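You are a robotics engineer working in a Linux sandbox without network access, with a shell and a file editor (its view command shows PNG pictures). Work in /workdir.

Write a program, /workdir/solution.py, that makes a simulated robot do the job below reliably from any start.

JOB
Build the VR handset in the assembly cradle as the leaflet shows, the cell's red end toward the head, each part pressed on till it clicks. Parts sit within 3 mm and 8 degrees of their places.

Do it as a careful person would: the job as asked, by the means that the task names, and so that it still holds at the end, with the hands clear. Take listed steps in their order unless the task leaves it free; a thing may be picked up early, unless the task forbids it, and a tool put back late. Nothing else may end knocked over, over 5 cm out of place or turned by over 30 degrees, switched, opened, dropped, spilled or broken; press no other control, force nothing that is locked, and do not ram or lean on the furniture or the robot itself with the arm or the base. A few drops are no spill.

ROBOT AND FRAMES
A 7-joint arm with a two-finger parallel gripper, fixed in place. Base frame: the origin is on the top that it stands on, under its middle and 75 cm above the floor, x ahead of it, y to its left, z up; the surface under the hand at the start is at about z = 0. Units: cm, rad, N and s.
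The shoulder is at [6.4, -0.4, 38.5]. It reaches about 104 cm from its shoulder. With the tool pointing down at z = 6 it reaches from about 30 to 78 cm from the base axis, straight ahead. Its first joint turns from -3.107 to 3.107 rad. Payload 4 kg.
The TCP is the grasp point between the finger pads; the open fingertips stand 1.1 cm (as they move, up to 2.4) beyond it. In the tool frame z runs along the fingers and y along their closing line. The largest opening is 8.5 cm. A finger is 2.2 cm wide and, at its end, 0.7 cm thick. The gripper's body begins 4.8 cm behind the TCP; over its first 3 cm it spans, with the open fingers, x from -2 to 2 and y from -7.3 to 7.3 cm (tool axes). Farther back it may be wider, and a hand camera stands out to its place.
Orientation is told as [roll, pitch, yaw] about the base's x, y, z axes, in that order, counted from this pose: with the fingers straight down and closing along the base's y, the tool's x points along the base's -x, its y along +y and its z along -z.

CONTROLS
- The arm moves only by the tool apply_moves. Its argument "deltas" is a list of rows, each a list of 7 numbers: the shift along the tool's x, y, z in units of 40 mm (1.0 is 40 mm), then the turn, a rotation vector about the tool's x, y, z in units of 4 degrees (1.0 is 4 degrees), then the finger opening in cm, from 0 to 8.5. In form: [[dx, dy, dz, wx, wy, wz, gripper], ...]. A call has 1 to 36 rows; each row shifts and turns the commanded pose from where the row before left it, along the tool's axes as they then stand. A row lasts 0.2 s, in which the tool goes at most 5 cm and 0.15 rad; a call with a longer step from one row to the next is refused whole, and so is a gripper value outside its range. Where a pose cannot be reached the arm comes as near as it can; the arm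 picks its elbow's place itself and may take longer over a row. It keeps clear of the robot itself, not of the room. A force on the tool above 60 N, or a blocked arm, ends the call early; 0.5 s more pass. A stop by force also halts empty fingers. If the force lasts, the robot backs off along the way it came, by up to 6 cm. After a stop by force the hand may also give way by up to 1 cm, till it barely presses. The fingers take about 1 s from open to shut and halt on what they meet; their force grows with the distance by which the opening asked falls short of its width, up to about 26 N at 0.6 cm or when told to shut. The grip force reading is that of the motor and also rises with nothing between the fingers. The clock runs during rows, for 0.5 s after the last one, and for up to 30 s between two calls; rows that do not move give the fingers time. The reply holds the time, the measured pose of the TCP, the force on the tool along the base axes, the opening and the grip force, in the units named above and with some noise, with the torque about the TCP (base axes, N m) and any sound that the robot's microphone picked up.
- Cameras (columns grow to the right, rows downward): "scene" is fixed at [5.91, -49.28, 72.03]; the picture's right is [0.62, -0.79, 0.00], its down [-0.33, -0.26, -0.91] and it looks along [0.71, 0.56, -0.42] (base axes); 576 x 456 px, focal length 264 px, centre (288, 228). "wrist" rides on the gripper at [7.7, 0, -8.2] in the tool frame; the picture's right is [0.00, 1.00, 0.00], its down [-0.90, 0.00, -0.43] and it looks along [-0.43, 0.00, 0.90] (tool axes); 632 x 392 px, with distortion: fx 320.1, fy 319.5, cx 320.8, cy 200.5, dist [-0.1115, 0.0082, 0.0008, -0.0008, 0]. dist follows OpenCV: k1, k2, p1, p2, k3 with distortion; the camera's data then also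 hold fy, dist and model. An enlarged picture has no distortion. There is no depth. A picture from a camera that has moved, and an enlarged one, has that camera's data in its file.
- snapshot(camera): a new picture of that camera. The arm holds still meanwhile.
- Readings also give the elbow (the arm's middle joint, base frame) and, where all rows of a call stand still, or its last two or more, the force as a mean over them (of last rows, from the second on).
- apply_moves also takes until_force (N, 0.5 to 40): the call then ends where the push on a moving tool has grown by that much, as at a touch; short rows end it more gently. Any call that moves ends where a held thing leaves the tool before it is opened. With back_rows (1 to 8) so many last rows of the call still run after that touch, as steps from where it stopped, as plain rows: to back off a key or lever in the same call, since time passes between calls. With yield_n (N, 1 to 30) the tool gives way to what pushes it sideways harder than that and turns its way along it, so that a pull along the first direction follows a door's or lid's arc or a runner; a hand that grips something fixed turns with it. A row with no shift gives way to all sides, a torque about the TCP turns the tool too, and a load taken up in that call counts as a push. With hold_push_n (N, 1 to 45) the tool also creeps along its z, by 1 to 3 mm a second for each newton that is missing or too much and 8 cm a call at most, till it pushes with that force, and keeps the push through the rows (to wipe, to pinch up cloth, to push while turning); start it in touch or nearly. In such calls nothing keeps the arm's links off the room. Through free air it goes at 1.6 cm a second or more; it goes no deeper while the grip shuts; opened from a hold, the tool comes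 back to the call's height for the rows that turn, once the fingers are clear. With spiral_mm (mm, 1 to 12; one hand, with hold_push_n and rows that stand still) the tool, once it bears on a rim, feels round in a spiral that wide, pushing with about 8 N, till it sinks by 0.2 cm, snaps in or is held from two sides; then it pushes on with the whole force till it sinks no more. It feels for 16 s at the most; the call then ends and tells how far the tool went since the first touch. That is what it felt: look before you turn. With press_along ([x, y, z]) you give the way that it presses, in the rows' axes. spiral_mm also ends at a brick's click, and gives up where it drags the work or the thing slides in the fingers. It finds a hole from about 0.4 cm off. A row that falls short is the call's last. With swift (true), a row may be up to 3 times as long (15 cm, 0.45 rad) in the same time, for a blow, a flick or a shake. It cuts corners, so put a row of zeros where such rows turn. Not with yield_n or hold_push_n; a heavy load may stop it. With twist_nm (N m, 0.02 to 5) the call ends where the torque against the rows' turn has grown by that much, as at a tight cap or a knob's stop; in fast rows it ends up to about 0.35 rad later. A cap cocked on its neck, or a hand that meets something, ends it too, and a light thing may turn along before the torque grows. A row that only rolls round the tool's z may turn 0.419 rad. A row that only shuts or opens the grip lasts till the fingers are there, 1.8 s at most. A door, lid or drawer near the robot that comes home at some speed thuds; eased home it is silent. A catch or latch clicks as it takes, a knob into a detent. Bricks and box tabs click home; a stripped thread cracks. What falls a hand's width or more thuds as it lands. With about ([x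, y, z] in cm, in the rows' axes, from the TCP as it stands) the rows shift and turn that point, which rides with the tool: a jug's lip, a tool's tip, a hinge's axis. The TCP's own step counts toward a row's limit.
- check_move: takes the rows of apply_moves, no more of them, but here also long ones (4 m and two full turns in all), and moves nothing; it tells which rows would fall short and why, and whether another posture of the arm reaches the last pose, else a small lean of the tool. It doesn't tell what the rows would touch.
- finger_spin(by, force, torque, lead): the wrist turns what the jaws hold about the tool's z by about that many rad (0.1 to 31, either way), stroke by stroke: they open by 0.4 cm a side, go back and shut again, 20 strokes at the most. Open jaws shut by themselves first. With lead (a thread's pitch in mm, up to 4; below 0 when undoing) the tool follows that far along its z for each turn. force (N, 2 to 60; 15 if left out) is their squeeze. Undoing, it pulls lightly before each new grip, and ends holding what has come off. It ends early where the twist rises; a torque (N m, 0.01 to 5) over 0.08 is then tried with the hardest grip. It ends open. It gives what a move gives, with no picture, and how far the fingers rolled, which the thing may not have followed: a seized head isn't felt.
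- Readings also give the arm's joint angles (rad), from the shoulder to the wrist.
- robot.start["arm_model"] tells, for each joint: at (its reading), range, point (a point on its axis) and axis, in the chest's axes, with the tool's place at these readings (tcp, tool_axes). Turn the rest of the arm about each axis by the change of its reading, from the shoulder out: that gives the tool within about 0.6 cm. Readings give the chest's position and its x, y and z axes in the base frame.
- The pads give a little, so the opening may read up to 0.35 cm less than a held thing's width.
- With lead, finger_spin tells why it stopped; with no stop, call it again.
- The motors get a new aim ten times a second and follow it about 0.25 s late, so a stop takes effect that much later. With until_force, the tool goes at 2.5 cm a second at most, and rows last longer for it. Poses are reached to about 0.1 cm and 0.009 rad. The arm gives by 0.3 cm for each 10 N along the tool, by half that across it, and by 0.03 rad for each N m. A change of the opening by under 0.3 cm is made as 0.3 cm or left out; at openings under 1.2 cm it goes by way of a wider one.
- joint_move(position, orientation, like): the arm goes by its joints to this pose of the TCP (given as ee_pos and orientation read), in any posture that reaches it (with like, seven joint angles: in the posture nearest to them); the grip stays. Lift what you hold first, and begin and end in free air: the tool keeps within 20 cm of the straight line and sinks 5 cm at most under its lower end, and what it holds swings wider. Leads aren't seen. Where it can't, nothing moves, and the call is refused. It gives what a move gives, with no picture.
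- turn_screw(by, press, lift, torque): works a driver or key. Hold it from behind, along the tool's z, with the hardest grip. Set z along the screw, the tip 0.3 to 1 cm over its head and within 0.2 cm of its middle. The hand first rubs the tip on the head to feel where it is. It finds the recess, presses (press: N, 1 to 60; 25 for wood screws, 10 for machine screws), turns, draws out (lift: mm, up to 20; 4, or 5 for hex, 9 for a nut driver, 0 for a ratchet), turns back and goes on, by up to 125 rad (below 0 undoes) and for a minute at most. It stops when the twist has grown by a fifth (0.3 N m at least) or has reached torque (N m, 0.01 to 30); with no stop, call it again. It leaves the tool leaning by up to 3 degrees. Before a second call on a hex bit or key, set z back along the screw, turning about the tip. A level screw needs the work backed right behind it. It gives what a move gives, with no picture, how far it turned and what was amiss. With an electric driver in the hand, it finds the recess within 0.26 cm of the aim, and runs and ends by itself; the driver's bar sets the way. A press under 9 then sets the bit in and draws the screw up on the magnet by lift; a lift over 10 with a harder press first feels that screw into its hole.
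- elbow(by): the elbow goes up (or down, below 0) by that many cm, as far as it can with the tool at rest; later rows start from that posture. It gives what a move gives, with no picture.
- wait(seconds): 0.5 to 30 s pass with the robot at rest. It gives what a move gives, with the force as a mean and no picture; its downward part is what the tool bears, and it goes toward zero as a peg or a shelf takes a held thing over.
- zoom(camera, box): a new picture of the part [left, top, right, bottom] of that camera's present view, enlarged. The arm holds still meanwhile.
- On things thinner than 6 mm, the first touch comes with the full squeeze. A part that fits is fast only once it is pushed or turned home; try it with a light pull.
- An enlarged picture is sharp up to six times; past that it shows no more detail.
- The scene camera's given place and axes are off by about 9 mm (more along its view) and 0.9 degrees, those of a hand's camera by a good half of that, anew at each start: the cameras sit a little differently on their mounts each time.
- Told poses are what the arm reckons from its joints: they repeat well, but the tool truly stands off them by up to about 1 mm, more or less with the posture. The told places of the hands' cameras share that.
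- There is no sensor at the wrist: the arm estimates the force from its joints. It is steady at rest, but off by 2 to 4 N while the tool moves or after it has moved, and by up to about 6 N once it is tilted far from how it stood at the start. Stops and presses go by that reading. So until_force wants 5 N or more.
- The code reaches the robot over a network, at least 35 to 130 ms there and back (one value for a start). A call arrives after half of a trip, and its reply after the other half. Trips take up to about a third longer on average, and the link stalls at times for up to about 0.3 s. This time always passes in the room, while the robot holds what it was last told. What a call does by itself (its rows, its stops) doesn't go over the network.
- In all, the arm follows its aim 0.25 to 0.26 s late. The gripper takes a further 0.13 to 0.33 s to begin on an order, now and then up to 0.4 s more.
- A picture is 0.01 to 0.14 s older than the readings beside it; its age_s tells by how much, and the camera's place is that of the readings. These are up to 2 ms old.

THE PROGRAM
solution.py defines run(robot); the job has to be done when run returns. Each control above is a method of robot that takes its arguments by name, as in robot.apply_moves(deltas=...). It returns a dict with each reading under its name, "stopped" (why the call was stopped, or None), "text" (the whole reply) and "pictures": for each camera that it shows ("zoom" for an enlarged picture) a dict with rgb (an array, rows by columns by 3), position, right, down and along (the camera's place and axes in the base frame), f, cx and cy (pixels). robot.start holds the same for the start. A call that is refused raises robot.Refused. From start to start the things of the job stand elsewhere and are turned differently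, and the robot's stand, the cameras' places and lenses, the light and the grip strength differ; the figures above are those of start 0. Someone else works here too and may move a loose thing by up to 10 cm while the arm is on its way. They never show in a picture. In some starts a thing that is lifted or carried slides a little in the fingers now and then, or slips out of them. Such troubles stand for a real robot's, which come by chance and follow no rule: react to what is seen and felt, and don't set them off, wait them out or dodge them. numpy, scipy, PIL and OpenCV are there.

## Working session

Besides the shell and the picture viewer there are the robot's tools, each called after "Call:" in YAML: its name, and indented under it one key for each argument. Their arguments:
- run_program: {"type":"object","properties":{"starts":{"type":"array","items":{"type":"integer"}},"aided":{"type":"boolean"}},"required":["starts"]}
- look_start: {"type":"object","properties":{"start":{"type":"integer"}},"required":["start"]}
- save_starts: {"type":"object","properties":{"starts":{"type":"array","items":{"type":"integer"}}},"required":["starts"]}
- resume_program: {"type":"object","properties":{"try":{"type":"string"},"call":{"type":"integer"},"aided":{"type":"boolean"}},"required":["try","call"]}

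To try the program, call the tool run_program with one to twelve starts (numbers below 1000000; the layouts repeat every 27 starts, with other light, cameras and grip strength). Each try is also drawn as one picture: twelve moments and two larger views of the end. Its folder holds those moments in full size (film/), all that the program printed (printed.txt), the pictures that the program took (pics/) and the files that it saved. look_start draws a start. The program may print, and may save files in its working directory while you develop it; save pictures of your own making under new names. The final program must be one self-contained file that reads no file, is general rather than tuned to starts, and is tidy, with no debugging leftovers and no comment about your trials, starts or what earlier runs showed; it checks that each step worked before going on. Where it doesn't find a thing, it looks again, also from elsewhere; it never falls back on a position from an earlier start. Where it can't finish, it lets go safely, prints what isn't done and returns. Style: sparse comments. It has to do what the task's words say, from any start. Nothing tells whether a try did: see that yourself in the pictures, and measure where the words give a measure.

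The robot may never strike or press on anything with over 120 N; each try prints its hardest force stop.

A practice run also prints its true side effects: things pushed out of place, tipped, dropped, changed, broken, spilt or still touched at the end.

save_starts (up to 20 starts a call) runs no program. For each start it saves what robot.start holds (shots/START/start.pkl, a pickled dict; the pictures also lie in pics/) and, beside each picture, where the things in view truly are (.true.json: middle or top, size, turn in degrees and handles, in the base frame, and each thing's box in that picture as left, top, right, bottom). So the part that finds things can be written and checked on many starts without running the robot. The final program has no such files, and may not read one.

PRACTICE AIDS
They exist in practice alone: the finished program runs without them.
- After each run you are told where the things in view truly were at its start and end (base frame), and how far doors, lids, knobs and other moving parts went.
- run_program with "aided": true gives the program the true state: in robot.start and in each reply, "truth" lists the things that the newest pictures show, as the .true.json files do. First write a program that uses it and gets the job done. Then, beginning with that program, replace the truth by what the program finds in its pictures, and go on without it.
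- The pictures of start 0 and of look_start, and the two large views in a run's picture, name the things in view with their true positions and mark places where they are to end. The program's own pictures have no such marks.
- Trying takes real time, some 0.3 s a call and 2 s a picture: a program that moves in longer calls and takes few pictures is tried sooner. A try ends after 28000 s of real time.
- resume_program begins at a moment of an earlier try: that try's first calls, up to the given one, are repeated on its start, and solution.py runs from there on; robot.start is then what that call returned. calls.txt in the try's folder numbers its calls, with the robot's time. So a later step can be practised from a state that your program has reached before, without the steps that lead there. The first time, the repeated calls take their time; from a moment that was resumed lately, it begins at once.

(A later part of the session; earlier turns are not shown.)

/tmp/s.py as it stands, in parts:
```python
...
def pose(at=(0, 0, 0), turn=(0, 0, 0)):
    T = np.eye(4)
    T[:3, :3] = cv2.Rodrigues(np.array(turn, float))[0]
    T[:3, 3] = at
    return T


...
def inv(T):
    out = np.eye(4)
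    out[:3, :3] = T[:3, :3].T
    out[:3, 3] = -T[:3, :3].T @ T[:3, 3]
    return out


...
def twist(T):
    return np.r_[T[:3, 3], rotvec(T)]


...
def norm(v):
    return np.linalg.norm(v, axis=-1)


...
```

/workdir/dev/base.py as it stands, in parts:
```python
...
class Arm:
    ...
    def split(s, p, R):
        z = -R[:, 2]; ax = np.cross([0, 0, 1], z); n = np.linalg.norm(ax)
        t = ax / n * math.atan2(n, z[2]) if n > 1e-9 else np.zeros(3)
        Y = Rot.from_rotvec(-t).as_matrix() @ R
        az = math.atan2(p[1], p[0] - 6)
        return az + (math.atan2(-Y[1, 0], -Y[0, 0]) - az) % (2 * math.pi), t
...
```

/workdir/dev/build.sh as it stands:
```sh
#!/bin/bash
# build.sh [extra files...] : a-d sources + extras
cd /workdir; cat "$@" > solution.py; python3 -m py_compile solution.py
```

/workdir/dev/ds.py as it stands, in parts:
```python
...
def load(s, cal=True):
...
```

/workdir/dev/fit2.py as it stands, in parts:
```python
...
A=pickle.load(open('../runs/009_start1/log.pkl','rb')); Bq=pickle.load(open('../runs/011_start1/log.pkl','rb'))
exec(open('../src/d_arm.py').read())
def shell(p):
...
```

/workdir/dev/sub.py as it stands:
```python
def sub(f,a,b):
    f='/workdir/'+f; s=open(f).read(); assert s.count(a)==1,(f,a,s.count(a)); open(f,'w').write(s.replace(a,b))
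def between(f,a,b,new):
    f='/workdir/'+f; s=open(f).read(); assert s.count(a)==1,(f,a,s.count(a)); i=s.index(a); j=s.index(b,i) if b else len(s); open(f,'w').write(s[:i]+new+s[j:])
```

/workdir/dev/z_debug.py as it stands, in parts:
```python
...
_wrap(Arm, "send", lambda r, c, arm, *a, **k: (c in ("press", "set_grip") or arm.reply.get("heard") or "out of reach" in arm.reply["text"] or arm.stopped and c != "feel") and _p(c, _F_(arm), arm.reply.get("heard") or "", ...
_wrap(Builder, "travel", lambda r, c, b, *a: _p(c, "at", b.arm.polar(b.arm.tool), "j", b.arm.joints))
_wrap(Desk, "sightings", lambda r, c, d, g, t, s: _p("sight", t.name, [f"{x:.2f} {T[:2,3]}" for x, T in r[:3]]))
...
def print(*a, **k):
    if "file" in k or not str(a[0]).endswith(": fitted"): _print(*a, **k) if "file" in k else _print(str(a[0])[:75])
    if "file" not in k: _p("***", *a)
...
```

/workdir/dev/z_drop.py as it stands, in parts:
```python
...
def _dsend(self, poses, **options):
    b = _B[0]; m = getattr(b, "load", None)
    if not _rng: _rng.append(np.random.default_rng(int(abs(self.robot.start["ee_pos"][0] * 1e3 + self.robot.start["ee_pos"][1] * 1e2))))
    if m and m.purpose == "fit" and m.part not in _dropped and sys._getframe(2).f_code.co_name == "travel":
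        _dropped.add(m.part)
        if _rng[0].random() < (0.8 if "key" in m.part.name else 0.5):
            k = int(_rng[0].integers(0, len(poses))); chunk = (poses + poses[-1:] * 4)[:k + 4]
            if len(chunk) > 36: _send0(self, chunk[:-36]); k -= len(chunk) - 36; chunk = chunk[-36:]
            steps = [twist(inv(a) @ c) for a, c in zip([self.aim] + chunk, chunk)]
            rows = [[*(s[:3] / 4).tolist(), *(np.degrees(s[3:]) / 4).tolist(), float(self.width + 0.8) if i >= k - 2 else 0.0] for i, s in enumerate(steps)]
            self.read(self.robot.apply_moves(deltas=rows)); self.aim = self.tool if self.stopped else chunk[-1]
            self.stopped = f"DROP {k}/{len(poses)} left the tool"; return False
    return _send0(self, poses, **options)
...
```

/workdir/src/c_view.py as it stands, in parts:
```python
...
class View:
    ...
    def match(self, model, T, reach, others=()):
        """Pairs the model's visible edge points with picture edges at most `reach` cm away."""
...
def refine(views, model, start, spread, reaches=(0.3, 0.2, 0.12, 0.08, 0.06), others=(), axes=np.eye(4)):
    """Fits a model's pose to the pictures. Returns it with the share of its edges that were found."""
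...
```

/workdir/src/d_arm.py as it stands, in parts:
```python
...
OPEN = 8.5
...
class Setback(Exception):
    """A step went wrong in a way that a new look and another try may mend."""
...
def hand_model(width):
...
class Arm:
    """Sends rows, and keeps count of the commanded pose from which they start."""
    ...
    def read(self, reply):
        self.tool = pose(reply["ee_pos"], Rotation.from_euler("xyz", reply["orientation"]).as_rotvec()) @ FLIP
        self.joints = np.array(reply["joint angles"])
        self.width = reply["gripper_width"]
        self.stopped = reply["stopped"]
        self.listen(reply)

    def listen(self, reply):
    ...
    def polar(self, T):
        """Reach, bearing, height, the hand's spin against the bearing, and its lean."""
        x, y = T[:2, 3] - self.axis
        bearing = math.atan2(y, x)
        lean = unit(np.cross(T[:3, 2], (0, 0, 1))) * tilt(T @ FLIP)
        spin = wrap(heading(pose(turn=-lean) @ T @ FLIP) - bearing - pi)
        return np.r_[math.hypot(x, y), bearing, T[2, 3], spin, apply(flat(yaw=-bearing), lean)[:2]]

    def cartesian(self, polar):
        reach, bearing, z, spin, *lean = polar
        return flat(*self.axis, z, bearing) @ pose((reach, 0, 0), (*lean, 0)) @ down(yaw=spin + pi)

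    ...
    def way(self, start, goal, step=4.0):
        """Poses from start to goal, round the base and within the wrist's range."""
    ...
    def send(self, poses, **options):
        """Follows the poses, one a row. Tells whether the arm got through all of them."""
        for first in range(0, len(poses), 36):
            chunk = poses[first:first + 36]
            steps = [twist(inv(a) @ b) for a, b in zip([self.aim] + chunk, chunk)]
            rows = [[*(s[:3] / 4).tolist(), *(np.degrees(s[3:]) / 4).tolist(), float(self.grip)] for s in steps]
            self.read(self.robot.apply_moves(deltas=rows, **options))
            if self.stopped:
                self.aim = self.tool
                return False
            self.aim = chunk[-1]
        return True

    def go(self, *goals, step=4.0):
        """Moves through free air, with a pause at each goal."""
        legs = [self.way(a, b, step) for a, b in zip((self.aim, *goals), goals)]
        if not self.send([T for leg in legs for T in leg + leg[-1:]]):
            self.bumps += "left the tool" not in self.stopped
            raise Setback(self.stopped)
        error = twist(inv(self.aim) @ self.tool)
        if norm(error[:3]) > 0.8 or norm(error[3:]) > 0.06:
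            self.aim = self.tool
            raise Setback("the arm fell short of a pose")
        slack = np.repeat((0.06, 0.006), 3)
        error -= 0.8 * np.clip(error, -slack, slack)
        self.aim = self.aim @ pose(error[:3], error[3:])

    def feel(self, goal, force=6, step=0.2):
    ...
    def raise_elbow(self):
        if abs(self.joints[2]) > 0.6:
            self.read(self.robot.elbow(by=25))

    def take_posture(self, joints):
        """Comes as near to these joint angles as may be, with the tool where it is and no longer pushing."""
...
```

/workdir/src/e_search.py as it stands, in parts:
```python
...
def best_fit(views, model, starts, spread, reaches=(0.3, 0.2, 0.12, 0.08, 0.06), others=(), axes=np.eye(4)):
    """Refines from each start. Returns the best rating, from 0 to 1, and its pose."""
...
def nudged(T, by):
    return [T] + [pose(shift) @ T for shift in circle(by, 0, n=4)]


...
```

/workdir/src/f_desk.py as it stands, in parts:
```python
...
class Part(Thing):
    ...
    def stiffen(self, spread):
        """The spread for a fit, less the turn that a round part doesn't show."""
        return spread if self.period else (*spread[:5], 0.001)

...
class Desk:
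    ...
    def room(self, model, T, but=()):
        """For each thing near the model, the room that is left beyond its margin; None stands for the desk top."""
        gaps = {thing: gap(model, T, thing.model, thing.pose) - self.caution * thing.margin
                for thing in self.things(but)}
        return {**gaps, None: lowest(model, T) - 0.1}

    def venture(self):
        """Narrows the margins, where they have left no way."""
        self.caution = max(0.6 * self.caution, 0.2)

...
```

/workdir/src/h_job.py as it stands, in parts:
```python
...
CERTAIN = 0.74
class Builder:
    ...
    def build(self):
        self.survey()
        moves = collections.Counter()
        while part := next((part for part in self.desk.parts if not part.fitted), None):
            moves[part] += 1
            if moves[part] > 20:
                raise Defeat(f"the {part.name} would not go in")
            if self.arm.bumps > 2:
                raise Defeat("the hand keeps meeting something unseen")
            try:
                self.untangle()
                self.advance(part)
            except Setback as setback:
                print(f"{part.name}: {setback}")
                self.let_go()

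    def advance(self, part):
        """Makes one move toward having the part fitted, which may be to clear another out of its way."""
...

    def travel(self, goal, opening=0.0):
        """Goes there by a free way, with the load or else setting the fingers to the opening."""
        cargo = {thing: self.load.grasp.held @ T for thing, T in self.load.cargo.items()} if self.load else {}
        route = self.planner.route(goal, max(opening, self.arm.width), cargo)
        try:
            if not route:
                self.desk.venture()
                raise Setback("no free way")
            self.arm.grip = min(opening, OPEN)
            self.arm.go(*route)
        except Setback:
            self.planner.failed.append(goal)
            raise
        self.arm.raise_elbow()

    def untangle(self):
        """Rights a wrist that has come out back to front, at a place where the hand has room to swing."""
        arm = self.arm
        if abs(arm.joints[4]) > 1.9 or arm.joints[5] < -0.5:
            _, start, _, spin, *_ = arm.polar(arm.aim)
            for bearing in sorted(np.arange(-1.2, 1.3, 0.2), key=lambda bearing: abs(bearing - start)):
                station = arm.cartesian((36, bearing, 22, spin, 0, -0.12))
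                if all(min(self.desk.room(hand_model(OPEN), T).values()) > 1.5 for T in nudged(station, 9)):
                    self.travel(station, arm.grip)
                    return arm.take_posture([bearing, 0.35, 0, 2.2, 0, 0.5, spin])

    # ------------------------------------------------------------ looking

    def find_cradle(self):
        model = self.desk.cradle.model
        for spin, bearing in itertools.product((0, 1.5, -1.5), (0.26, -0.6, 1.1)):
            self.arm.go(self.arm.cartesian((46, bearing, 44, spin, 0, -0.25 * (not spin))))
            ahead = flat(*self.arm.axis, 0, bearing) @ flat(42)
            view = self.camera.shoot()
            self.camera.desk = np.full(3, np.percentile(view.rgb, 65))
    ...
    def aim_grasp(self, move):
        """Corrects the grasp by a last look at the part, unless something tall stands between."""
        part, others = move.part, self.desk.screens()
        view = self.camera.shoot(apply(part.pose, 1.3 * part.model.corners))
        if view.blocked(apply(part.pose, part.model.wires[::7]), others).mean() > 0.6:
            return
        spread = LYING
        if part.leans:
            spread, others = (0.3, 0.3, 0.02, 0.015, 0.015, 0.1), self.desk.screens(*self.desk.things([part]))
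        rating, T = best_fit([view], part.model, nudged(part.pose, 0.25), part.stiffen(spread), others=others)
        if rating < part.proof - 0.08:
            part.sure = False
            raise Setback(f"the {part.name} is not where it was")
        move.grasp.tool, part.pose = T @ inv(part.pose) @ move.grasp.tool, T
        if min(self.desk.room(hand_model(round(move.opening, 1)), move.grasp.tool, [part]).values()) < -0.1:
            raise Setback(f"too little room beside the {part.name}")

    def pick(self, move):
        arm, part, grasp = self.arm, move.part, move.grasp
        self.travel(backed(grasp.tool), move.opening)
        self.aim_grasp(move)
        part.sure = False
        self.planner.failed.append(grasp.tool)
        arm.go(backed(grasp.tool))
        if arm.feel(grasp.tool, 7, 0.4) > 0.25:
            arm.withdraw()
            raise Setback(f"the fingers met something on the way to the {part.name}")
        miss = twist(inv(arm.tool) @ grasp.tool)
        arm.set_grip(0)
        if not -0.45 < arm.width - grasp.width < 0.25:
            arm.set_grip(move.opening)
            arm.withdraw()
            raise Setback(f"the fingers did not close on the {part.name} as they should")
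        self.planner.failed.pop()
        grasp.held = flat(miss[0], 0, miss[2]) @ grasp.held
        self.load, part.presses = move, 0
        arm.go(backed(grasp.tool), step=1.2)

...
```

```bash
cd /workdir; ls dev; cat dev/x18.py | head -60; sed -n 110,300p src/f_desk.py
```

```text
E.npy
base.py
build.sh
cache
cal0.py
data.py
dbg.py
ds.py
fit.pkl
fit2.py
fitm.py
lib.py
mont.py
obst.py
obst2.py
obst3.py
ortho.py
pm.py
src_ctx6
src_ctx8
stats.py
sub.py
t1.py
t10.py
t11.py
t12.py
t13.py
t14.py
t15.py
t16.py
t2.py
t20.py
t21.py
t22.py
t23.py
t24.py
t25.py
t26.py
t27.py
t28.py
t29.py
t3.py
t30.py
t30s.py
t31.py
t32.py
t33.py
t34.py
t4.py
t5.py
t6.py
t7.py
t8.py
t9.py
x1.py
x10.py
x11.py
x12.py
x13.py
x14.py
x15.py
x16.py
x17.py
x18.py
x19.py
x2.py
x3.py
x4.py
x5.py
x6.py
x6_common.py
x7.py
x7_setup.py
x8.py
x9.py
x_common.py
x_peek.py
z_debug.py
z_drop.py
z_offset.py
def run(robot):
    x = X(robot); arm = x.arm
    at = (52, -2) if arm.tool[1, 3] > 0 else (36, -33)
    goal = flat(*at, 0, 1.6 if at[1] > -10 else 0.5) @ flat(*-arm.aim[:2, 3]) @ arm.aim
    arm.go(raised(arm.aim, 5), raised(goal, 5)); x.show("start")
    home = arm.aim; board = home @ FLIP @ pose((0.9, 0, -3.23), (-0.16, 0, -3.14))
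    for a in (180, 180, 225, 270, 315, 0, 0, 90):
        d = board[:3, :3] @ (math.cos(math.radians(a)), math.sin(math.radians(a)), 0)
        T = about(board[:3, 3], 0.7 * unit(np.cross((0, 0, 1), d))) @ home
        arm.send(arm.way(arm.aim, T))
        arm.send([T @ flat(yaw=s * 0.2) for s in (1, 1, -1, -1) * 16] + [T])
        arm.send(arm.way(arm.aim, home)); x.show(f"level {a}")
class Desk:
    """What is known of the things on the desk, and the room that they leave the hand."""

    def __init__(self):
        self.parts = handset_parts()
        self.shell, self.board = self.parts[:2]
        self.caution = 1.0
        self.cradle = Thing("cradle", cradle_shape, 0.3)
        self.rest = Thing("parts rest", rest_shape, 0.3, margin=0.15)
        self.pedestal = Thing("pedestal", pedestal_shape, 1, margin=0.8)
        self.pedestal.pose = np.eye(4)
        self.backdrop = Thing("backdrop", backdrop_shape, 1, margin=0.7)
        self.fixtures = [Thing("leaflet", leaflet_shape, 0.4, 0.7, 0.7), Thing("binders", binders_shape, 0.4, 0.3, 0.7),
                         Thing("stand", stand_shape, 0.4, 0, 0.6)]

    def things(self, but=()):
        loose = [part for part in self.parts[1:] if not part.fitted]
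        known = (self.pedestal, self.backdrop, *self.fixtures, self.cradle, self.rest, self.shell, *loose)
        return [thing for thing in known if thing.pose is not None and thing not in but]

    def loose(self, but):
        return [part for part in self.parts if part is not but and part.pose is not None and not part.fitted]

    def screens(self, *low):
        """The tall things and these low ones, which may hide others, each with the doubt about its place."""
        return [(thing.model, thing.pose, 0.3 if thing.tall else 0.05) for thing in self.things()
                if thing.tall or thing in low]

    def handset(self):
        return [self.shell] * self.shell.fitted

    def room(self, model, T, but=()):
        """For each thing near the model, the room that is left beyond its margin; None stands for the desk top."""
        gaps = {thing: gap(model, T, thing.model, thing.pose) - self.caution * thing.margin
                for thing in self.things(but)}
        return {**gaps, None: lowest(model, T) - 0.1}

    def venture(self):
        """Narrows the margins, where they have left no way."""
        self.caution = max(0.6 * self.caution, 0.2)

    def map_fixtures(self, views):
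        frame = self.cradle.pose
        for thing in self.fixtures:
            others, starts = self.screens(), []
            height = thing.model.points[:, 2].min()
            for view, aside in itertools.product(views, (-22, 0, 22)):
                tile = frame @ flat(apply(inv(frame), view.eye)[0] + aside, 10)
                ground = Ground(view, tile, (max(thing.model.half[0] + 8, 24), 30), others, height)
                starts += [T for _, T in ground.search(thing.model, [flat(yaw=-thing.period / 2)], [thing.period], 2)]
            fits = [best_fit(views, thing.model, [T], (2, 2, *LYING[2:]), (2, 1.5, 1, 0.6, 0.4, 0.25), others)
                    for T in starts]
            _, thing.pose = top(
                (rating ** 2 * sum(len(view.expected(thing.model, T, others)[0]) for view in views), T)
                for rating, T in fits
                if rating > 0.3 and not any(other.encloses(T[:3, 3]) for other in self.things() if other.tall))
        self.backdrop.pose = frame

    def recognise(self, view, thing, near, stances, height=0.0):
        """The best rating and pose of a thing lying about there, at this height."""
        ground = Ground(view, flat(*near), [thing.model.radius + 1.8] * 2, self.screens(), height)
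        starts = [T for stance in stances
                  for _, T in ground.search(thing.model, [raised(stance, height)], [self.turn(thing, stance)], 2)
                  if not self.is_twin(thing, T)]
        reaches, others = (0.4, 0.3, 0.2, 0.12, 0.08), self.screens(*self.handset())
        rating, T = best_fit([view], thing.model, starts, LYING, reaches, others)
        if 0.2 < rating < 0.75 and thing.model.radius > 3:
            nearby = nudged(T, 0.35) + [T @ flat(yaw=turn / thing.model.radius) for turn in (0.35, -0.35)]
            return best_fit([view], thing.model, nearby, LYING, reaches, others)
        return rating, T

    def seat_fits(self, view, part, seat):
        """Ratings and poses of a part that lies more or less deep in its seat."""
        spread, others = part.stiffen((0.2, 0.2, 0.02, 0.02, 0.02, 0.05)), self.screens(self.cradle, *self.handset())
        heights = (0, 0.2, 0.4, 0.6) if part.click else (0,)
        return [best_fit([view], part.model, [raised(seat, z)], spread, others=others) for z in heights]

    def triangulate(self, views, part, starts):
        """The best rating and pose of a part that may lean or lie on something, seen from several sides."""
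        model, others, reaches = part.model, self.screens(*self.handset()), (0.5, 0.35, 0.25, 0.18, 0.12, 0.1)

        def rocked(T):
            pivot = pose(apply(T, model.centre))
            tipped = [pivot @ pose(turn=turn) @ inv(pivot) @ T for turn in circle(0.3, 0, n=4)]
            rating, T = best_fit(views, model, [T, *tipped], LEANING, reaches, others)
            return (rating - 0.06 * (not upright(T))) * self.plausible(part, T), T

        rating, T = top(map(rocked, starts))
        for _ in range(2):
            rating, T = top([(rating, T), rocked(T)])
        alike = [grounded(model, start) for start in starts if abs(tilt(start) - tilt(part.tidy(T))) < 0.3]
        level = best_fit(views, model, alike, LYING, reaches, others)
        if alike and level[0] > rating - 0.06 and self.lies_free(part, level[1], -0.15):
            return level
        if rating > 0.2:
            half_hidden = best_fit(views, model, [T], LEANING, reaches[2:], self.screens(*self.things([part])))
            rating, T = top([(rating, T), half_hidden])
        return rating, raised(T, max(-lowest(model, T), 0))

    def plausible(self, part, T):
        """Whether the part at this pose neither floats nor is sunk into the handset."""
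        room = min((gap(part.model, T, thing.model, thing.pose) for thing in self.handset()), default=3)
        column = apply(T, part.model.centre) + np.outer(np.arange(0, 3, 0.1), (0, 0, 1))
        sunk = room < -0.3 or any(thing.model.nearest(apply(inv(thing.pose), column)) < -0.05
                                  for thing in self.handset())
        may_cover = upright(T) and (part.model.radius > 3 or T[2, 3] > part.seat[2, 3] - 0.3)
        return (may_cover or not sunk) and (room < 0.4 or lowest(part.model, T) < 2.5)

    def height_at(self, point, radius):
        """How high the low things within this radius of a point reach."""
        wires = np.vstack([apply(thing.pose, thing.model.wires) for thing in self.things() if not thing.tall])
        return wires[norm((wires - point)[:, :2]) < radius + 4, 2].max(initial=0)

    @staticmethod
    def turn(thing, stance):
        return thing.period if abs(stance[2, 2]) > 0.99 else 2 * pi

    def sightings(self, grounds, thing, stances):
        """Where the thing seems to lie in these patches, best first."""
        turns, height = [self.turn(thing, stance) for stance in stances], grounds[0].height
        rough = ranked((score, ground.view, T) for ground in grounds
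                       for score, T in ground.search(thing.model, [raised(T, height) for T in stances], turns, 4))[:8]
        fits = [self.recognise(view, thing, apply(T, thing.model.centre), stances, height)
                for score, view, T in rough if score > max(0.05, 0.3 * rough[0][0])]
        return ranked((rating * (0.6 if self.taken(thing, T) else 1), T) for rating, T in fits
                      if rating > 0.1 and not self.is_twin(thing, T))

    def hints(self, view, spot, part):
        """Rated points at which the part may lie, on the desk round a spot or on the handset."""
        grounds = [Ground(view, flat(*spot, heading(view.tool)), (16, 22), self.screens())]
        if self.shell.fitted and view.inside(view.project(apply(self.shell.pose, self.shell.model.corners))).any():
            grounds += [Ground(view, self.shell.pose, (11, 7), self.screens(), z) for z in (1.1, 2.3, 3.7)]
        return [(rating, apply(T, part.model.centre))
                for ground in grounds for rating, T in self.sightings([ground], part, part.stances)]

    def taken(self, thing, T):
        """Whether a small thing at this pose would lie inside another."""
        others = [other for other in self.things([thing, *self.handset()]) if not other.tall]
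        return thing.model.radius < 2 and any(other.encloses(apply(T, thing.model.centre)) for other in others)

    def is_twin(self, thing, T):
        middle = apply(T, thing.model.centre)
        twins = [part for part in self.parts if part.shape is thing.shape and part is not thing]
        return any(twin.pose is not None and norm((twin.middle - middle)[:2]) < 1.1 for twin in twins)

    def map_parts(self, grounds):
        for thing in sorted([self.rest, *self.parts], key=lambda thing: -thing.model.radius):
            for rating, T in self.sightings(grounds, thing, [np.eye(4)])[:1]:
                thing.pose, thing.sure = T, rating > 0.45
        for part in self.parts:
            part.sure = part.sure and self.lies_free(part, part.pose)

    def lies_free(self, part, T, least=0.2):
        return all(room > least for thing, room in self.room(part.model, T, [part, *self.fixtures]).items() if thing)

    def host(self, part):
        """The loose part in which this one is caught, as only the thin board can be."""
        if part is self.board:
            for other in self.loose(part):
                larger = other.model.radius > part.model.radius
                if larger and gap(part.model, part.pose, other.model, other.pose) < -0.14:
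                    return other
        return None

    def seat_under(self, part, T):
        """The part's seat, if at this pose it lies in it."""
        for seat in part.alike(self.cradle.pose @ part.seat):
            miss = inv(seat) @ T
            most = (0.35, 1.0, 0.2) if part.click else (0.22, 0.2, 0.025)
            if norm(miss[:2, 3]) < most[0] and miss[2, 3] < most[1] and tilt(miss) < most[2]:
                if abs(heading(miss)) < most[2] or not part.period:
                    return seat
        return None

    def join(self, part, seat):
        """Counts the part as fitted, and from now on as one piece with the shell."""
        part.fitted, part.pose = True, seat
        solids, loops = self.shell.shape()
        for other in self.parts[1:]:
            if other.fitted:
                place, (own_solids, own_loops) = inv(self.shell.seat) @ other.seat, other.shape()
                solids += [Solid(None, apply(place, solid.points), edges=solid.edges) for solid in own_solids]
                loops += [apply(place, loop) for loop in own_loops]
        self.shell.model = Model(solids, loops, 0.17)
```

```bash
cd /workdir; cp -r src dev/src_ctx9; cat dev/x6_common.py | head -40; cat > dev/x20.py <<'EOF'
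import pickle
def run(robot):
    np.set_printoptions(suppress=True, precision=2, linewidth=200)
    s = pickle.load(open("/workdir/shots/1/start.pkl", "rb"))
    for k in ("arm_model", "chest position"): robot.start.setdefault(k, s[k])
    arm = Arm(robot); arm.grip = 3.1
    print(arm.polar(arm.tool), arm.joints, robot.start["text"][:500])
EOF
dev/build.sh src/*.py dev/x20.py
```

```text
np.set_printoptions(suppress=True, precision=2, linewidth=200)
class X:
    def __init__(self, robot):
        self.robot = robot
        if "arm_model" not in robot.start:
            robot.start["arm_model"] = {"point": [[6, 0, -20], [6, 0, 0]]}
        self.arm = Arm(robot); self.arm.grip = 0 if robot.start["gripper_force"] > 5 else self.arm.width
        self.scene = robot.snapshot(camera="scene")["pictures"]["scene"]; self.ims = []
    def show(self, tag, pic=True):
        arm, s = self.arm, self.scene
        r = self.robot.wait(seconds=0.5); arm.read(r); T = {}
        if pic:
            p = np.array([s["right"], s["down"], s["along"]]) @ (apply(arm.tool, (0, 0, 3)) - s["position"]); u = p[:2] / p[2] * s["f"] + (s["cx"], s["cy"])
            a = self.robot.zoom(camera="scene", box=[int(v) for v in (u[0] - 32, u[1] - 24, u[0] + 32, u[1] + 24)])
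            b = self.robot.zoom(camera="wrist", box=[120, 130, 520, 392])
            im = np.vstack([cv2.resize(np.uint8(q["pictures"]["zoom"]["rgb"]), (360, 250)) for q in (a, b)])[:, :, ::-1].copy()
            cv2.putText(im, tag, (3, 14), 0, .5, (0, 255, 255), 1); self.ims.append(im)
            ims = self.ims + [im * 0] * (-len(self.ims) % 4)
            cv2.imwrite("m.png", np.vstack([np.hstack(ims[i:i + 4]) for i in range(0, len(ims), 4)]))
            T = {t["name"]: t for q in (a, b) for t in q.get("truth") or []}
        print(tag, "z%.2f" % arm.tool[2, 3], "F", r["wrist_force"], "M", r["torque"], "w", arm.width, *[f"{n[:4]} {T[n]['centre']} y{T[n]['yaw']} t{T[n]['tilt']}" for n in ("circuit board", "face plate") if n in T])
        return T
def about(point, turn): return pose(point, turn) @ pose(-np.array(point))
def carry(x):
    arm = x.arm; at = (56, -3) if arm.tool[1, 3] > 0 else (36, -33)
    goal = flat(*at, 0, 1.0 if at[1] > -10 else 0.5) @ flat(*-arm.aim[:2, 3]) @ arm.aim
    arm.go(raised(arm.aim, 5), raised(goal, 5), goal, step=2)
    T = x.show("start"); b, p = np.array(T["circuit board"]["centre"]), np.array(T["face plate"]["centre"])
    d = unit((p - b) * (1, 1, 0))
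    return b, p, d, np.cross((0, 0, 1), d), T
```

Call:
resume_program:
  try: "068_start139"
  call: 201

```text
start 139: the program ran to its end; ended at 384 s after 0 calls; force stops 0; side effects: none; picture: runs/069_start139/film.png
truly, at the start (base frame, cm): lower shell middle [54.8, 3.3, 1.0], turned -54.0 degrees; circuit board middle [19.9, 30.8, 1.6], turned 150.0 degrees; stick module middle [36.2, 31.6, 1.2], turned 103.0 degrees; square key middle [4.4, 22.2, 1.0], turned 70.0 degrees; square key middle [28.4, 32.0, 1.0], turned -85.0 degrees; face plate middle [25.8, 14.5, 0.9], turned -113.0 degrees; battery cell middle [37.4, 13.8, 0.7], turned -36.0 degrees; battery cover middle [58.4, 25.8, 0.8], turned -161.0 degrees; leaflet middle [52.7, 41.0, 14.2], turned -2.0 degrees; blue binder middle [76.5, 23.5, 9.2], turned 0.0 degrees; green binder middle [80.9, 23.5, 9.2], turned 0.0 degrees; orange binder middle [85.3, 23.5, 9.2], turned 0.0 degrees; parts rest middle [11.5, 16.5, 0.8], turned 0.0 degrees
truly, at the end (base frame, cm): lower shell middle [35.2, 23.6, 1.6], turned 0.0 degrees; circuit board middle [30.6, 23.6, 2.5], turned 0.0 degrees; stick module middle [43.1, 5.6, 0.8], turned -180.0 degrees; square key middle [4.4, 22.2, 1.0], turned 70.0 degrees; square key middle [28.4, 32.0, 1.0], turned -85.0 degrees; face plate middle [25.8, 14.5, 0.9], turned -113.0 degrees; thumb cap middle [18.1, 29.3, 0.8], turned -12.0 degrees; battery cell middle [37.4, 13.8, 0.7], turned -36.0 degrees; battery cover middle [58.4, 25.8, 0.8], turned -161.0 degrees; parts rest middle [11.5, 16.5, 0.8], turned 0.0 degrees; leaflet middle [52.7, 41.0, 14.2], turned -2.0 degrees; blue binder middle [76.5, 23.5, 9.2], turned 0.0 degrees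; green binder middle [80.9, 23.5, 9.2], turned 0.0 degrees
truly, parts that move: right black folder cover flap turns from 0 (shut) to 180 (open) degrees: -0 at the start, -0 to -0 on the way, -0 at the end
[37.28  0.08  6.61 -1.56  0.46 -0.03] [ 0.5   1.44  1.34  2.08  1.57 -1.77 -3.07] time: 383.7
ee_pos: [43.18, 2.82, 6.61]
orientation: [-0.033, -0.461, 1.665]
wrist_force: [-0.2, -2.2, -0.2]
torque: [0.24, -0.07, 0.23]
gripper_width: 3.08
gripper_force: 0.0
joint angles: [0.501, 1.443, 1.337, 2.075, 1.574, -1.768, -3.067]
elbow: [43.21, 19.2, 43.21]
out of reach, approached as far as the arm can: row 28 (row 28: joint 7 at its end (1 is at the shoulder); short by 0.4 cm and 0.105 rad)
joints allow a turn about the tool's z of: [0.0, -6.109]
chest position: [0.01, 0.0, 38.47]
```

```bash
cd /workdir; cat > dev/t35.py <<'EOF'
import glob, re, sys, numpy as np
np.set_printoptions(suppress=True, precision=2, linewidth=200)
for f in sorted(sum((glob.glob(f"runs/{p}_*/trace.txt") for p in sys.argv[1:]), [])):
    prev = None; n = 0; tang = 0
    for line in open(f):
        m = re.match(r"\s*(\d+) (\w+) at \[(.*)\] j \[(.*)\]", line)
        if m:
            p, j = np.array(m[3].split(), float), np.array(m[4].split(), float); n += 1
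            bad = abs(j[4]) > 1.9 or j[5] < -0.5
            if bad and not (prev and prev[2]):
                print(f[5:17], m[1], m[2], "from", prev and prev[0], prev and prev[1][[2,4,5,6]], "to", p, j[[2,4,5,6]])
            tang += bad
            prev = p, j, bad
    if tang: print("   ", f[5:17], tang, "of", n)
EOF
python3 dev/t35.py 066 067 068
```

```text
066_start116 280 pick from [40.16  0.79 10.04 -0.79  0.    0.  ] [ 0.44 -0.67  0.5  -0.15] to [33.12  0.92  6.24 -0.92 -0.62 -0.48] [ 0.29 -1.17 -0.56 -0.65]
    066_start116 3 of 30
067_start122 254 pick from [37.99 -0.4   8.   -0.38  0.    0.  ] [ 0.04 -0.1   0.3  -0.28] to [25.97  0.49  6.79  1.27 -0.01 -0.  ] [-0.22  2.13  0.19 -0.86]
    067_start122 3 of 34
067_start126 148 pick from [35.07 -0.02  7.89 -0.77  0.   -0.  ] [ 0.1  -0.31  0.22 -0.46] to [40.59  0.3   6.4   0.12  0.06 -0.49] [-0.03  0.11 -0.72  0.1 ]
    067_start126 1 of 26
067_start132 138 pick from [49.51  0.61  7.8  -0.61  0.    0.  ] [ 0.41 -0.54  0.65 -0.15] to [46.24  0.91  6.5  -0.29 -0.17 -0.59] [-0.09 -0.44 -0.79 -0.  ]
    067_start132 2 of 31
067_start135 91 pick from [38.57  0.5   6.52 -0.5   0.    0.  ] [ 0.03 -0.09  0.27 -0.41] to [39.62  0.87  6.92  0.45  0.22 -0.45] [-0.1   0.45 -0.6   0.3 ]
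    067_start135 1 of 26
068_start137 305 park from [31.61  0.83  6.34 -1.1   0.44  0.23] [-0.09 -0.45  0.65 -0.35] to [36.32  0.29  4.3   0.49  0.51 -0.94] [-0.41  0.84 -0.93  1.24]
068_start137 338 park from [40.79  0.34  6.31  0.43 -0.21  0.46] [0.09 0.09 1.09 0.27] to [39.91  0.25  5.26  0.53  0.54 -0.92] [-0.33  0.91 -1.03  0.93]
    068_start137 2 of 99
068_start138 198 pick from [42.44  0.83 10.43 -0.31  0.18  0.57] [-0.02 -0.11  1.37 -0.17] to [37.3   0.82  6.66 -2.77  0.18 -0.46] [-0.21  0.21 -0.71 -2.65]
068_start138 318 park from [48.8   0.77  6.34 -1.09  0.55  0.29] [-0.17 -0.3   1.18 -0.65] to [42.25  0.4   5.49 -0.4  -0.37 -0.88] [ 0.03 -0.67 -1.43 -0.53]
068_start138 462 park from [46.33  0.91  6.43  1.39  0.34 -0.06] [-0.28 -0.28  0.44  1.89] to [34.98  0.49  5.75 -0.48 -0.17 -0.31] [-0.38 -0.82 -0.71  0.18]
    068_start138 6 of 69
068_start139 328 look from [36.85  0.64 14.23  0.93  0.   -0.  ] [ 0.05 -0.07  0.45  1.  ] to [31.83  0.48  7.15  1.09  0.53 -0.28] [-0.12  1.41 -0.51  0.32]
    068_start139 10 of 57
068_start140 204 pick from [43.15  0.18 10.41 -0.18  0.11  0.59] [ 0.12 -0.16  1.42 -0.02] to [38.09  0.23  6.36  2.61 -0.25 -0.43] [ 0.28 -0.3  -0.57  2.53]
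    068_start140 3 of 53
068_start141 101 fit from [32.75  0.87  6.79  0.15  0.02 -0.2 ] [ 0.31  0.7  -0.39 -0.53] to [29.93  0.16  7.96  2.19  0.16  0.12] [ 0.35  2.23 -0.49  0.1 ]
068_start141 206 park from [34.79  0.2   8.72 -0.6   0.17  0.49] [ 0.08 -0.2   1.03 -0.33] to [35.92 -0.6   5.15  0.59  0.6  -0.89] [-0.49  0.88 -0.69  1.23]
    068_start141 3 of 52
068_start143 318 park from [29.37  0.42  6.38 -0.57  0.27  0.43] [ 0.07 -0.33  0.8  -0.08] to [35.57  0.2   4.29  0.58  0.58 -0.9 ] [-0.52  0.8  -0.66  1.36]
068_start143 344 park from [39.69  0.27  6.45  0.5  -0.24  0.44] [ 0.27 -0.05  1.04  0.45] to [37.74  0.24  5.25  0.55  0.56 -0.91] [-0.51  0.79 -0.77  1.24]
    068_start143 2 of 51
```

```bash
cd /workdir; grep " at \[" runs/068_start139/trace.txt | tail -13; grep " at \[\|POSTURE\|\*\*\*" runs/067_start122/trace.txt | sed -n '/^  254/,$p' | head -10; grep " at \[\|POSTURE\|\*\*\*" runs/066_start116/trace.txt | sed -n '/^  280/,$p' | head -10;  grep " at \[\|POSTURE\|\*\*\*" runs/068_start141/trace.txt | sed -n '/^  101/,$p' | head -6; grep -c "POSTURE untangle" runs/06[4-8]*/trace.txt | grep -v ":0"
```

```text
  311 look at [23.44  0.74 11.7   1.36 -0.58  0.13] j [1.46 0.78 0.22 2.29 0.52 0.57 0.32]
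  316 look at [41.74  0.35 30.7   1.21  0.   -0.  ] j [ 0.41  0.36  0.09  1.76 -0.04  1.03  1.25]
  321 look at [36.85  0.64 14.23  0.93  0.   -0.  ] j [ 0.67  0.58  0.05  2.11 -0.07  0.45  1.  ]
  328 look at [31.83  0.48  7.15  1.09  0.53 -0.28] j [-0.19  0.94 -0.12  2.38  1.41 -0.51  0.32]
  333 look at [34.68  0.59 12.87  0.98  0.   -0.  ] j [ 1.01  0.66  0.6   2.2   2.34 -0.5  -1.35]
  338 look at [36.62  0.74 14.7   1.87 -0.28 -0.09] j [ 1.41  0.65  0.59  2.19  3.01 -0.36 -1.34]
  343 look at [35.22  0.64 12.43  1.46 -0.   -0.  ] j [ 0.94  0.64  0.42  2.18  2.52 -0.43 -1.07]
  348 look at [33.64  0.78 14.1   1.84 -0.58 -0.16] j [ 1.92  0.89  0.88  2.26  2.97 -0.34 -1.58]
  356 look at [39.17 -0.04 30.64  1.61  0.    0.  ] j [ 0.49  0.35  0.7   1.85  2.88 -1.03 -1.25]
  358 look at [34.73  0.27 10.07  1.3   0.    0.  ] j [ 0.51  0.69  0.33  2.2   2.48 -0.34 -1.19]
  363 look at [36.76  0.44 11.92  1.12 -0.54  0.26] j [ 1.21  0.98  0.67  1.8   3.04 -0.9  -2.17]
  367 look at [35.38  0.06 10.1   0.99 -0.    0.  ] j [ 0.41  0.72  0.49  2.18  2.31 -0.43 -1.34]
  371 look at [39.02  0.19 10.54  0.86 -0.45  0.39] j [ 0.8   1.04  0.6   1.6   2.99 -1.08 -2.33]
  254 pick at [25.97  0.49  6.79  1.27 -0.01 -0.  ] j [ 0.34  0.78 -0.22  2.47  2.13  0.19 -0.86]
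  268 fit at [40.31 -0.4   8.61 -0.39  0.   -0.  ] j [-0.17  0.78  0.33  2.02  2.56 -0.43 -2.98]
  278 *** first key: fitted
  282 untangle at [35.97 -0.4  21.96 -0.39  0.   -0.12] j [ 0.17  0.4   0.75  2.2   2.61 -0.58 -2.97]
  290 POSTURE untangle [-0.41  0.34 -0.01  2.18 -0.01  0.5  -0.38] z21.97 F[-0.2, -0.8, -1.3] w2.0 g0.1 CLICK
  293 pick at [24.45 -0.08  6.98 -0.14  0.01  0.1 ] j [-0.11  0.75 -0.02  2.43  0.15  0.05 -0.28]
  303 fit at [39.48 -0.45  8.7   1.23 -0.09  0.04] j [-0.57  0.79 -0.27  1.99  0.62  0.5   0.59]
  314 *** second key: fitted
  317 pick at [39.29 -1.17  6.09  1.7   0.    0.  ] j [-1.38  0.85 -0.29  2.04  0.67  0.35  1.08]
  328 fit at [38.92 -0.41  7.48 -0.37  0.    0.  ] j [-0.39  0.78  0.04  2.06 -0.1   0.31 -0.28]
  280 pick at [33.12  0.92  6.24 -0.92 -0.62 -0.48] j [ 1.87  1.12  0.29  2.41 -1.17 -0.56 -0.65]
  291 park at [40.73  0.42  5.6  -0.42 -0.32 -0.72] j [ 1.08  1.22  0.33  2.52 -0.41 -1.05 -0.75]
  302 *** cell: the arm fell short of a pose
  306 untangle at [35.95  0.4  22.01 -0.42 -0.   -0.12] j [ 0.29  0.34 -0.14  2.17 -3.04 -0.51  2.62]
  316 POSTURE untangle [ 0.39  0.34 -0.    2.18 -0.    0.51 -0.41] z22.00 F[0.6, -0.4, -0.3] w6.31 g0.2 CLICK
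  318 look at [42.41  0.4  30.71 -0.4  -0.   -0.  ] j [ 0.4   0.37  0.01  1.74  0.    1.03 -0.4 ]
  321 look at [37.92  0.45 10.04 -0.44 -0.    0.  ] j [ 0.45  0.7   0.    2.09  0.    0.35 -0.44]
  325 pick at [41.47  0.41  6.29  1.08 -0.   -0.  ] j [ 0.2   0.86 -0.3   1.97  0.62  0.41  0.51]
  334 fit at [46.52  0.66  7.13 -0.66 -0.    0.  ] j [ 0.68  0.86  0.03  1.8  -0.04  0.48 -0.62]
  342 press_from_above at [46.64  0.66  7.39 -0.66 -0.    0.  ] j [ 0.68  0.86  0.03  1.79 -0.05  0.5  -0.62]
  101 fit at [29.93  0.16  7.96  2.19  0.16  0.12] j [ 0.27  0.77  0.35  2.23  2.23 -0.49  0.1 ]
  113 *** circuit board: fitted
  116 untangle at [35.94  0.   22.04  2.22 -0.   -0.12] j [ 0.51  0.37  0.65  2.2   2.69 -0.56 -0.46]
  125 POSTURE untangle [-0.04  0.33 -0.05  2.19  0.04  0.49  2.17] z22.04 F[0.2, -1.4, -1.1] w3.4 g0.0 CLICK
  135 pick at [40.91  0.12  6.48 -2.19  0.08 -0.06] j [ 0.25  0.82  0.27  2.06 -0.91  0.36 -1.26]
  144 fit at [28.93  0.21  7.92 -0.99  0.09  0.05] j [ 0.1   0.72 -0.02  2.33 -0.42  0.17 -0.48]
runs/064_start94/trace.txt:1
runs/064_start96/trace.txt:2
runs/064_start97/trace.txt:2
runs/064_start98/trace.txt:1
runs/064_start99/trace.txt:1
runs/065_start105/trace.txt:1
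runs/065_start111/trace.txt:1
runs/066_start116/trace.txt:1
runs/067_start122/trace.txt:1
runs/067_start132/trace.txt:1
runs/068_start137/trace.txt:2
runs/068_start138/trace.txt:3
runs/068_start140/trace.txt:1
runs/068_start141/trace.txt:1
runs/068_start143/trace.txt:1
```

```bash
cd /workdir; cat > /tmp/e.py <<'EOF'
exec(open("/workdir/dev/sub.py").read())
f = "src/d_arm.py"
sub(f, '''        self.stopped = reply["stopped"]
''', '''        self.stopped = reply["stopped"]
        self.fell_short = "out of reach" in reply["text"]
''')
sub(f, '''            if self.stopped:
                self.aim = self.tool
                return False
''', '''            if self.stopped or self.fell_short:
                self.aim = self.tool
                return False
''')
sub(f, '''        if not self.send([T for leg in legs for T in leg + leg[-1:]]):
            self.bumps += "left the tool" not in self.stopped
            raise Setback(self.stopped)
        error = twist(inv(self.aim) @ self.tool)
        if norm(error[:3]) > 0.8 or norm(error[3:]) > 0.06:
            self.aim = self.tool
            raise Setback("the arm fell short of a pose")
        slack = np.repeat((0.06, 0.006), 3)
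        error -= 0.8 * np.clip(error, -slack, slack)
        self.aim = self.aim @ pose(error[:3], error[3:])
''', '''        poses = [T for leg in legs for T in leg + leg[-1:]]
        self.send(poses)
        if self.stopped:
            self.bumps += "left the tool" not in self.stopped
            raise Setback(self.stopped)
        error = twist(inv(goals[-1]) @ self.tool)
        if norm(error[:3]) > 0.8 or norm(error[3:]) > 0.06:
            self.retrace(poses)
            raise Setback("the arm fell short of a pose")
        slack = np.repeat((0.06, 0.006), 3)
        error -= 0.8 * np.clip(error, -slack, slack)
        self.aim = goals[-1] @ pose(error[:3], error[3:])

    def retrace(self, poses):
        """Goes back along some of a way on which a joint has come to its end."""
        self.aim = self.tool
        reached = np.argmin([norm(twist(inv(T) @ self.tool) * np.repeat((1, 30), 3)) for T in poses])
        if back := poses[:reached][:-7:-1]:
            self.send(self.way(self.aim, back[0]) + back)
''')
f = "src/h_job.py"
sub(f, '''                self.untangle()
                self.advance(part)
''', '''                self.advance(part)
''')
between(f, "    def travel(self, goal", "    # ------------------------------------------------------------ looking", '''    def travel(self, goal, opening=0.0):
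        """Goes there by a free way, with the load or else setting the fingers to the opening."""
        self.untangle()
        self.take_route(goal, opening)

    def take_route(self, goal, opening):
        cargo = {thing: self.load.grasp.held @ T for thing, T in self.load.cargo.items()} if self.load else {}
        route = self.planner.route(goal, max(opening, self.arm.width), cargo)
        try:
            if not route:
                self.desk.venture()
                raise Setback("no free way")
            self.arm.grip = min(opening, OPEN)
            self.arm.go(*route, step=1.5 if any(thing.rolls for thing in cargo) else 4)
        except Setback:
            self.planner.failed.append(goal)
            raise
        self.arm.raise_elbow()

    def untangle(self):
        """Rights a wrist that has come out back to front, at a place where the hand has room to swing."""
        arm = self.arm
        if abs(arm.joints[4]) > 1.9 or arm.joints[5] < -0.5:
            start, spin = arm.polar(arm.aim)[1], math.copysign(1.2, arm.joints[4])
            for bearing in sorted(np.arange(-1.2, 1.3, 0.2), key=lambda bearing: abs(bearing - start)):
                station = arm.cartesian((36, bearing, 22, spin, 0, -0.12))
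                if all(min(self.desk.room(hand_model(OPEN), T).values()) > 1.5 for T in nudged(station, 9)):
                    self.take_route(station, arm.grip)
                    return arm.take_posture([bearing, 0.35, 0, 2.2, 0, 0.5, spin])

''')
sub(f, '''        rating, T = best_fit([view], part.model, nudged(part.pose, 0.25), part.stiffen(spread), others=others)
        if rating < part.proof - 0.08:
''', '''        rating, T = best_fit([view], part.model, nudged(part.pose, 0.25), part.stiffen(spread), others=others)
        _, support = refine([view], part.model, T, part.stiffen(spread), (0.06,), others)
        if rating < part.proof - 0.08 and support < CERTAIN:
''')
sub(f, '''        self.aim_grasp(move)
        part.sure = False
        self.planner.failed.append(grasp.tool)
''', '''        self.planner.failed.append(grasp.tool)
        self.aim_grasp(move)
        part.sure = False
''')
EOF
python3 /tmp/e.py; cat dev/sub.py; sed -n 50,85p src/h_job.py; python3 -c "
import pickle; s=pickle.load(open('shots/1/start.pkl','rb')); print(s.keys()); print(repr(s.get('text'))[:200])"
```

```text
def sub(f,a,b):
    f='/workdir/'+f; s=open(f).read(); assert s.count(a)==1,(f,a,s.count(a)); open(f,'w').write(s.replace(a,b))
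def between(f,a,b,new):
    f='/workdir/'+f; s=open(f).read(); assert s.count(a)==1,(f,a,s.count(a)); i=s.index(a); j=s.index(b,i) if b else len(s); open(f,'w').write(s[:i]+new+s[j:])
                self.pick(move)
                return {"fit": self.fit, "park": self.park, "shake": self.shake}[move.purpose](move)
            chosen = min(move.blockers, key=self.desk.parts.index)
        chosen.sure = False
        self.desk.venture()
        raise Setback(f"no way to take the {chosen.name}")

    def travel(self, goal, opening=0.0):
        """Goes there by a free way, with the load or else setting the fingers to the opening."""
        self.untangle()
        self.take_route(goal, opening)

    def take_route(self, goal, opening):
        cargo = {thing: self.load.grasp.held @ T for thing, T in self.load.cargo.items()} if self.load else {}
        route = self.planner.route(goal, max(opening, self.arm.width), cargo)
        try:
            if not route:
                self.desk.venture()
                raise Setback("no free way")
            self.arm.grip = min(opening, OPEN)
            self.arm.go(*route, step=1.5 if any(thing.rolls for thing in cargo) else 4)
        except Setback:
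            self.planner.failed.append(goal)
            raise
        self.arm.raise_elbow()

    def untangle(self):
        """Rights a wrist that has come out back to front, at a place where the hand has room to swing."""
        arm = self.arm
        if abs(arm.joints[4]) > 1.9 or arm.joints[5] < -0.5:
            start, spin = arm.polar(arm.aim)[1], math.copysign(1.2, arm.joints[4])
            for bearing in sorted(np.arange(-1.2, 1.3, 0.2), key=lambda bearing: abs(bearing - start)):
                station = arm.cartesian((36, bearing, 22, spin, 0, -0.12))
                if all(min(self.desk.room(hand_model(OPEN), T).values()) > 1.5 for T in nudged(station, 9)):
                    self.take_route(station, arm.grip)
                    return arm.take_posture([bearing, 0.35, 0, 2.2, 0, 0.5, spin])
dict_keys(['stopped', 'text', 'time', 'ee_pos', 'orientation', 'wrist_force', 'torque', 'gripper_width', 'gripper_force', 'joint angles', 'elbow', 'chest position', 'chest axes', 'pictures', 'arm_model'])
'time: 0.0\nee_pos: [45.1, 8.79, 34.8]\norientation: [0.0, 0.0, -0.002]\nwrist_force: [0.0, 0.0, 0.0]\ntorque: [0.0, 0.0, 0.0]\ngripper_width: 8.51\ngripper_force: 0.0\njoint angles: [-0.332, 0.374, -
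```

```bash
cd /workdir
sed -i 's/f_code.co_name == "travel"/f_code.co_name == "take_route"/' dev/z_drop.py; sed -i 's/_wrap(Builder, "travel", lambda r, c, b, \*a: _p(c, "at", b.arm.polar(b.arm.tool), "j", b.arm.joints))/&\n_wrap(Builder, "take_route", lambda r, c, b, *a: c == "untangle" and _p(c, "at", b.arm.polar(b.arm.tool), "j", b.arm.joints))\n_wrap(Arm, "retrace", lambda r, c, arm, *a: _p("RETRACE at", arm.polar(arm.tool), "j", arm.joints))/' dev/z_debug.py; dev/build.sh src/*.py dev/z_debug.py dev/z_drop.py
```

```text
(no output)
```

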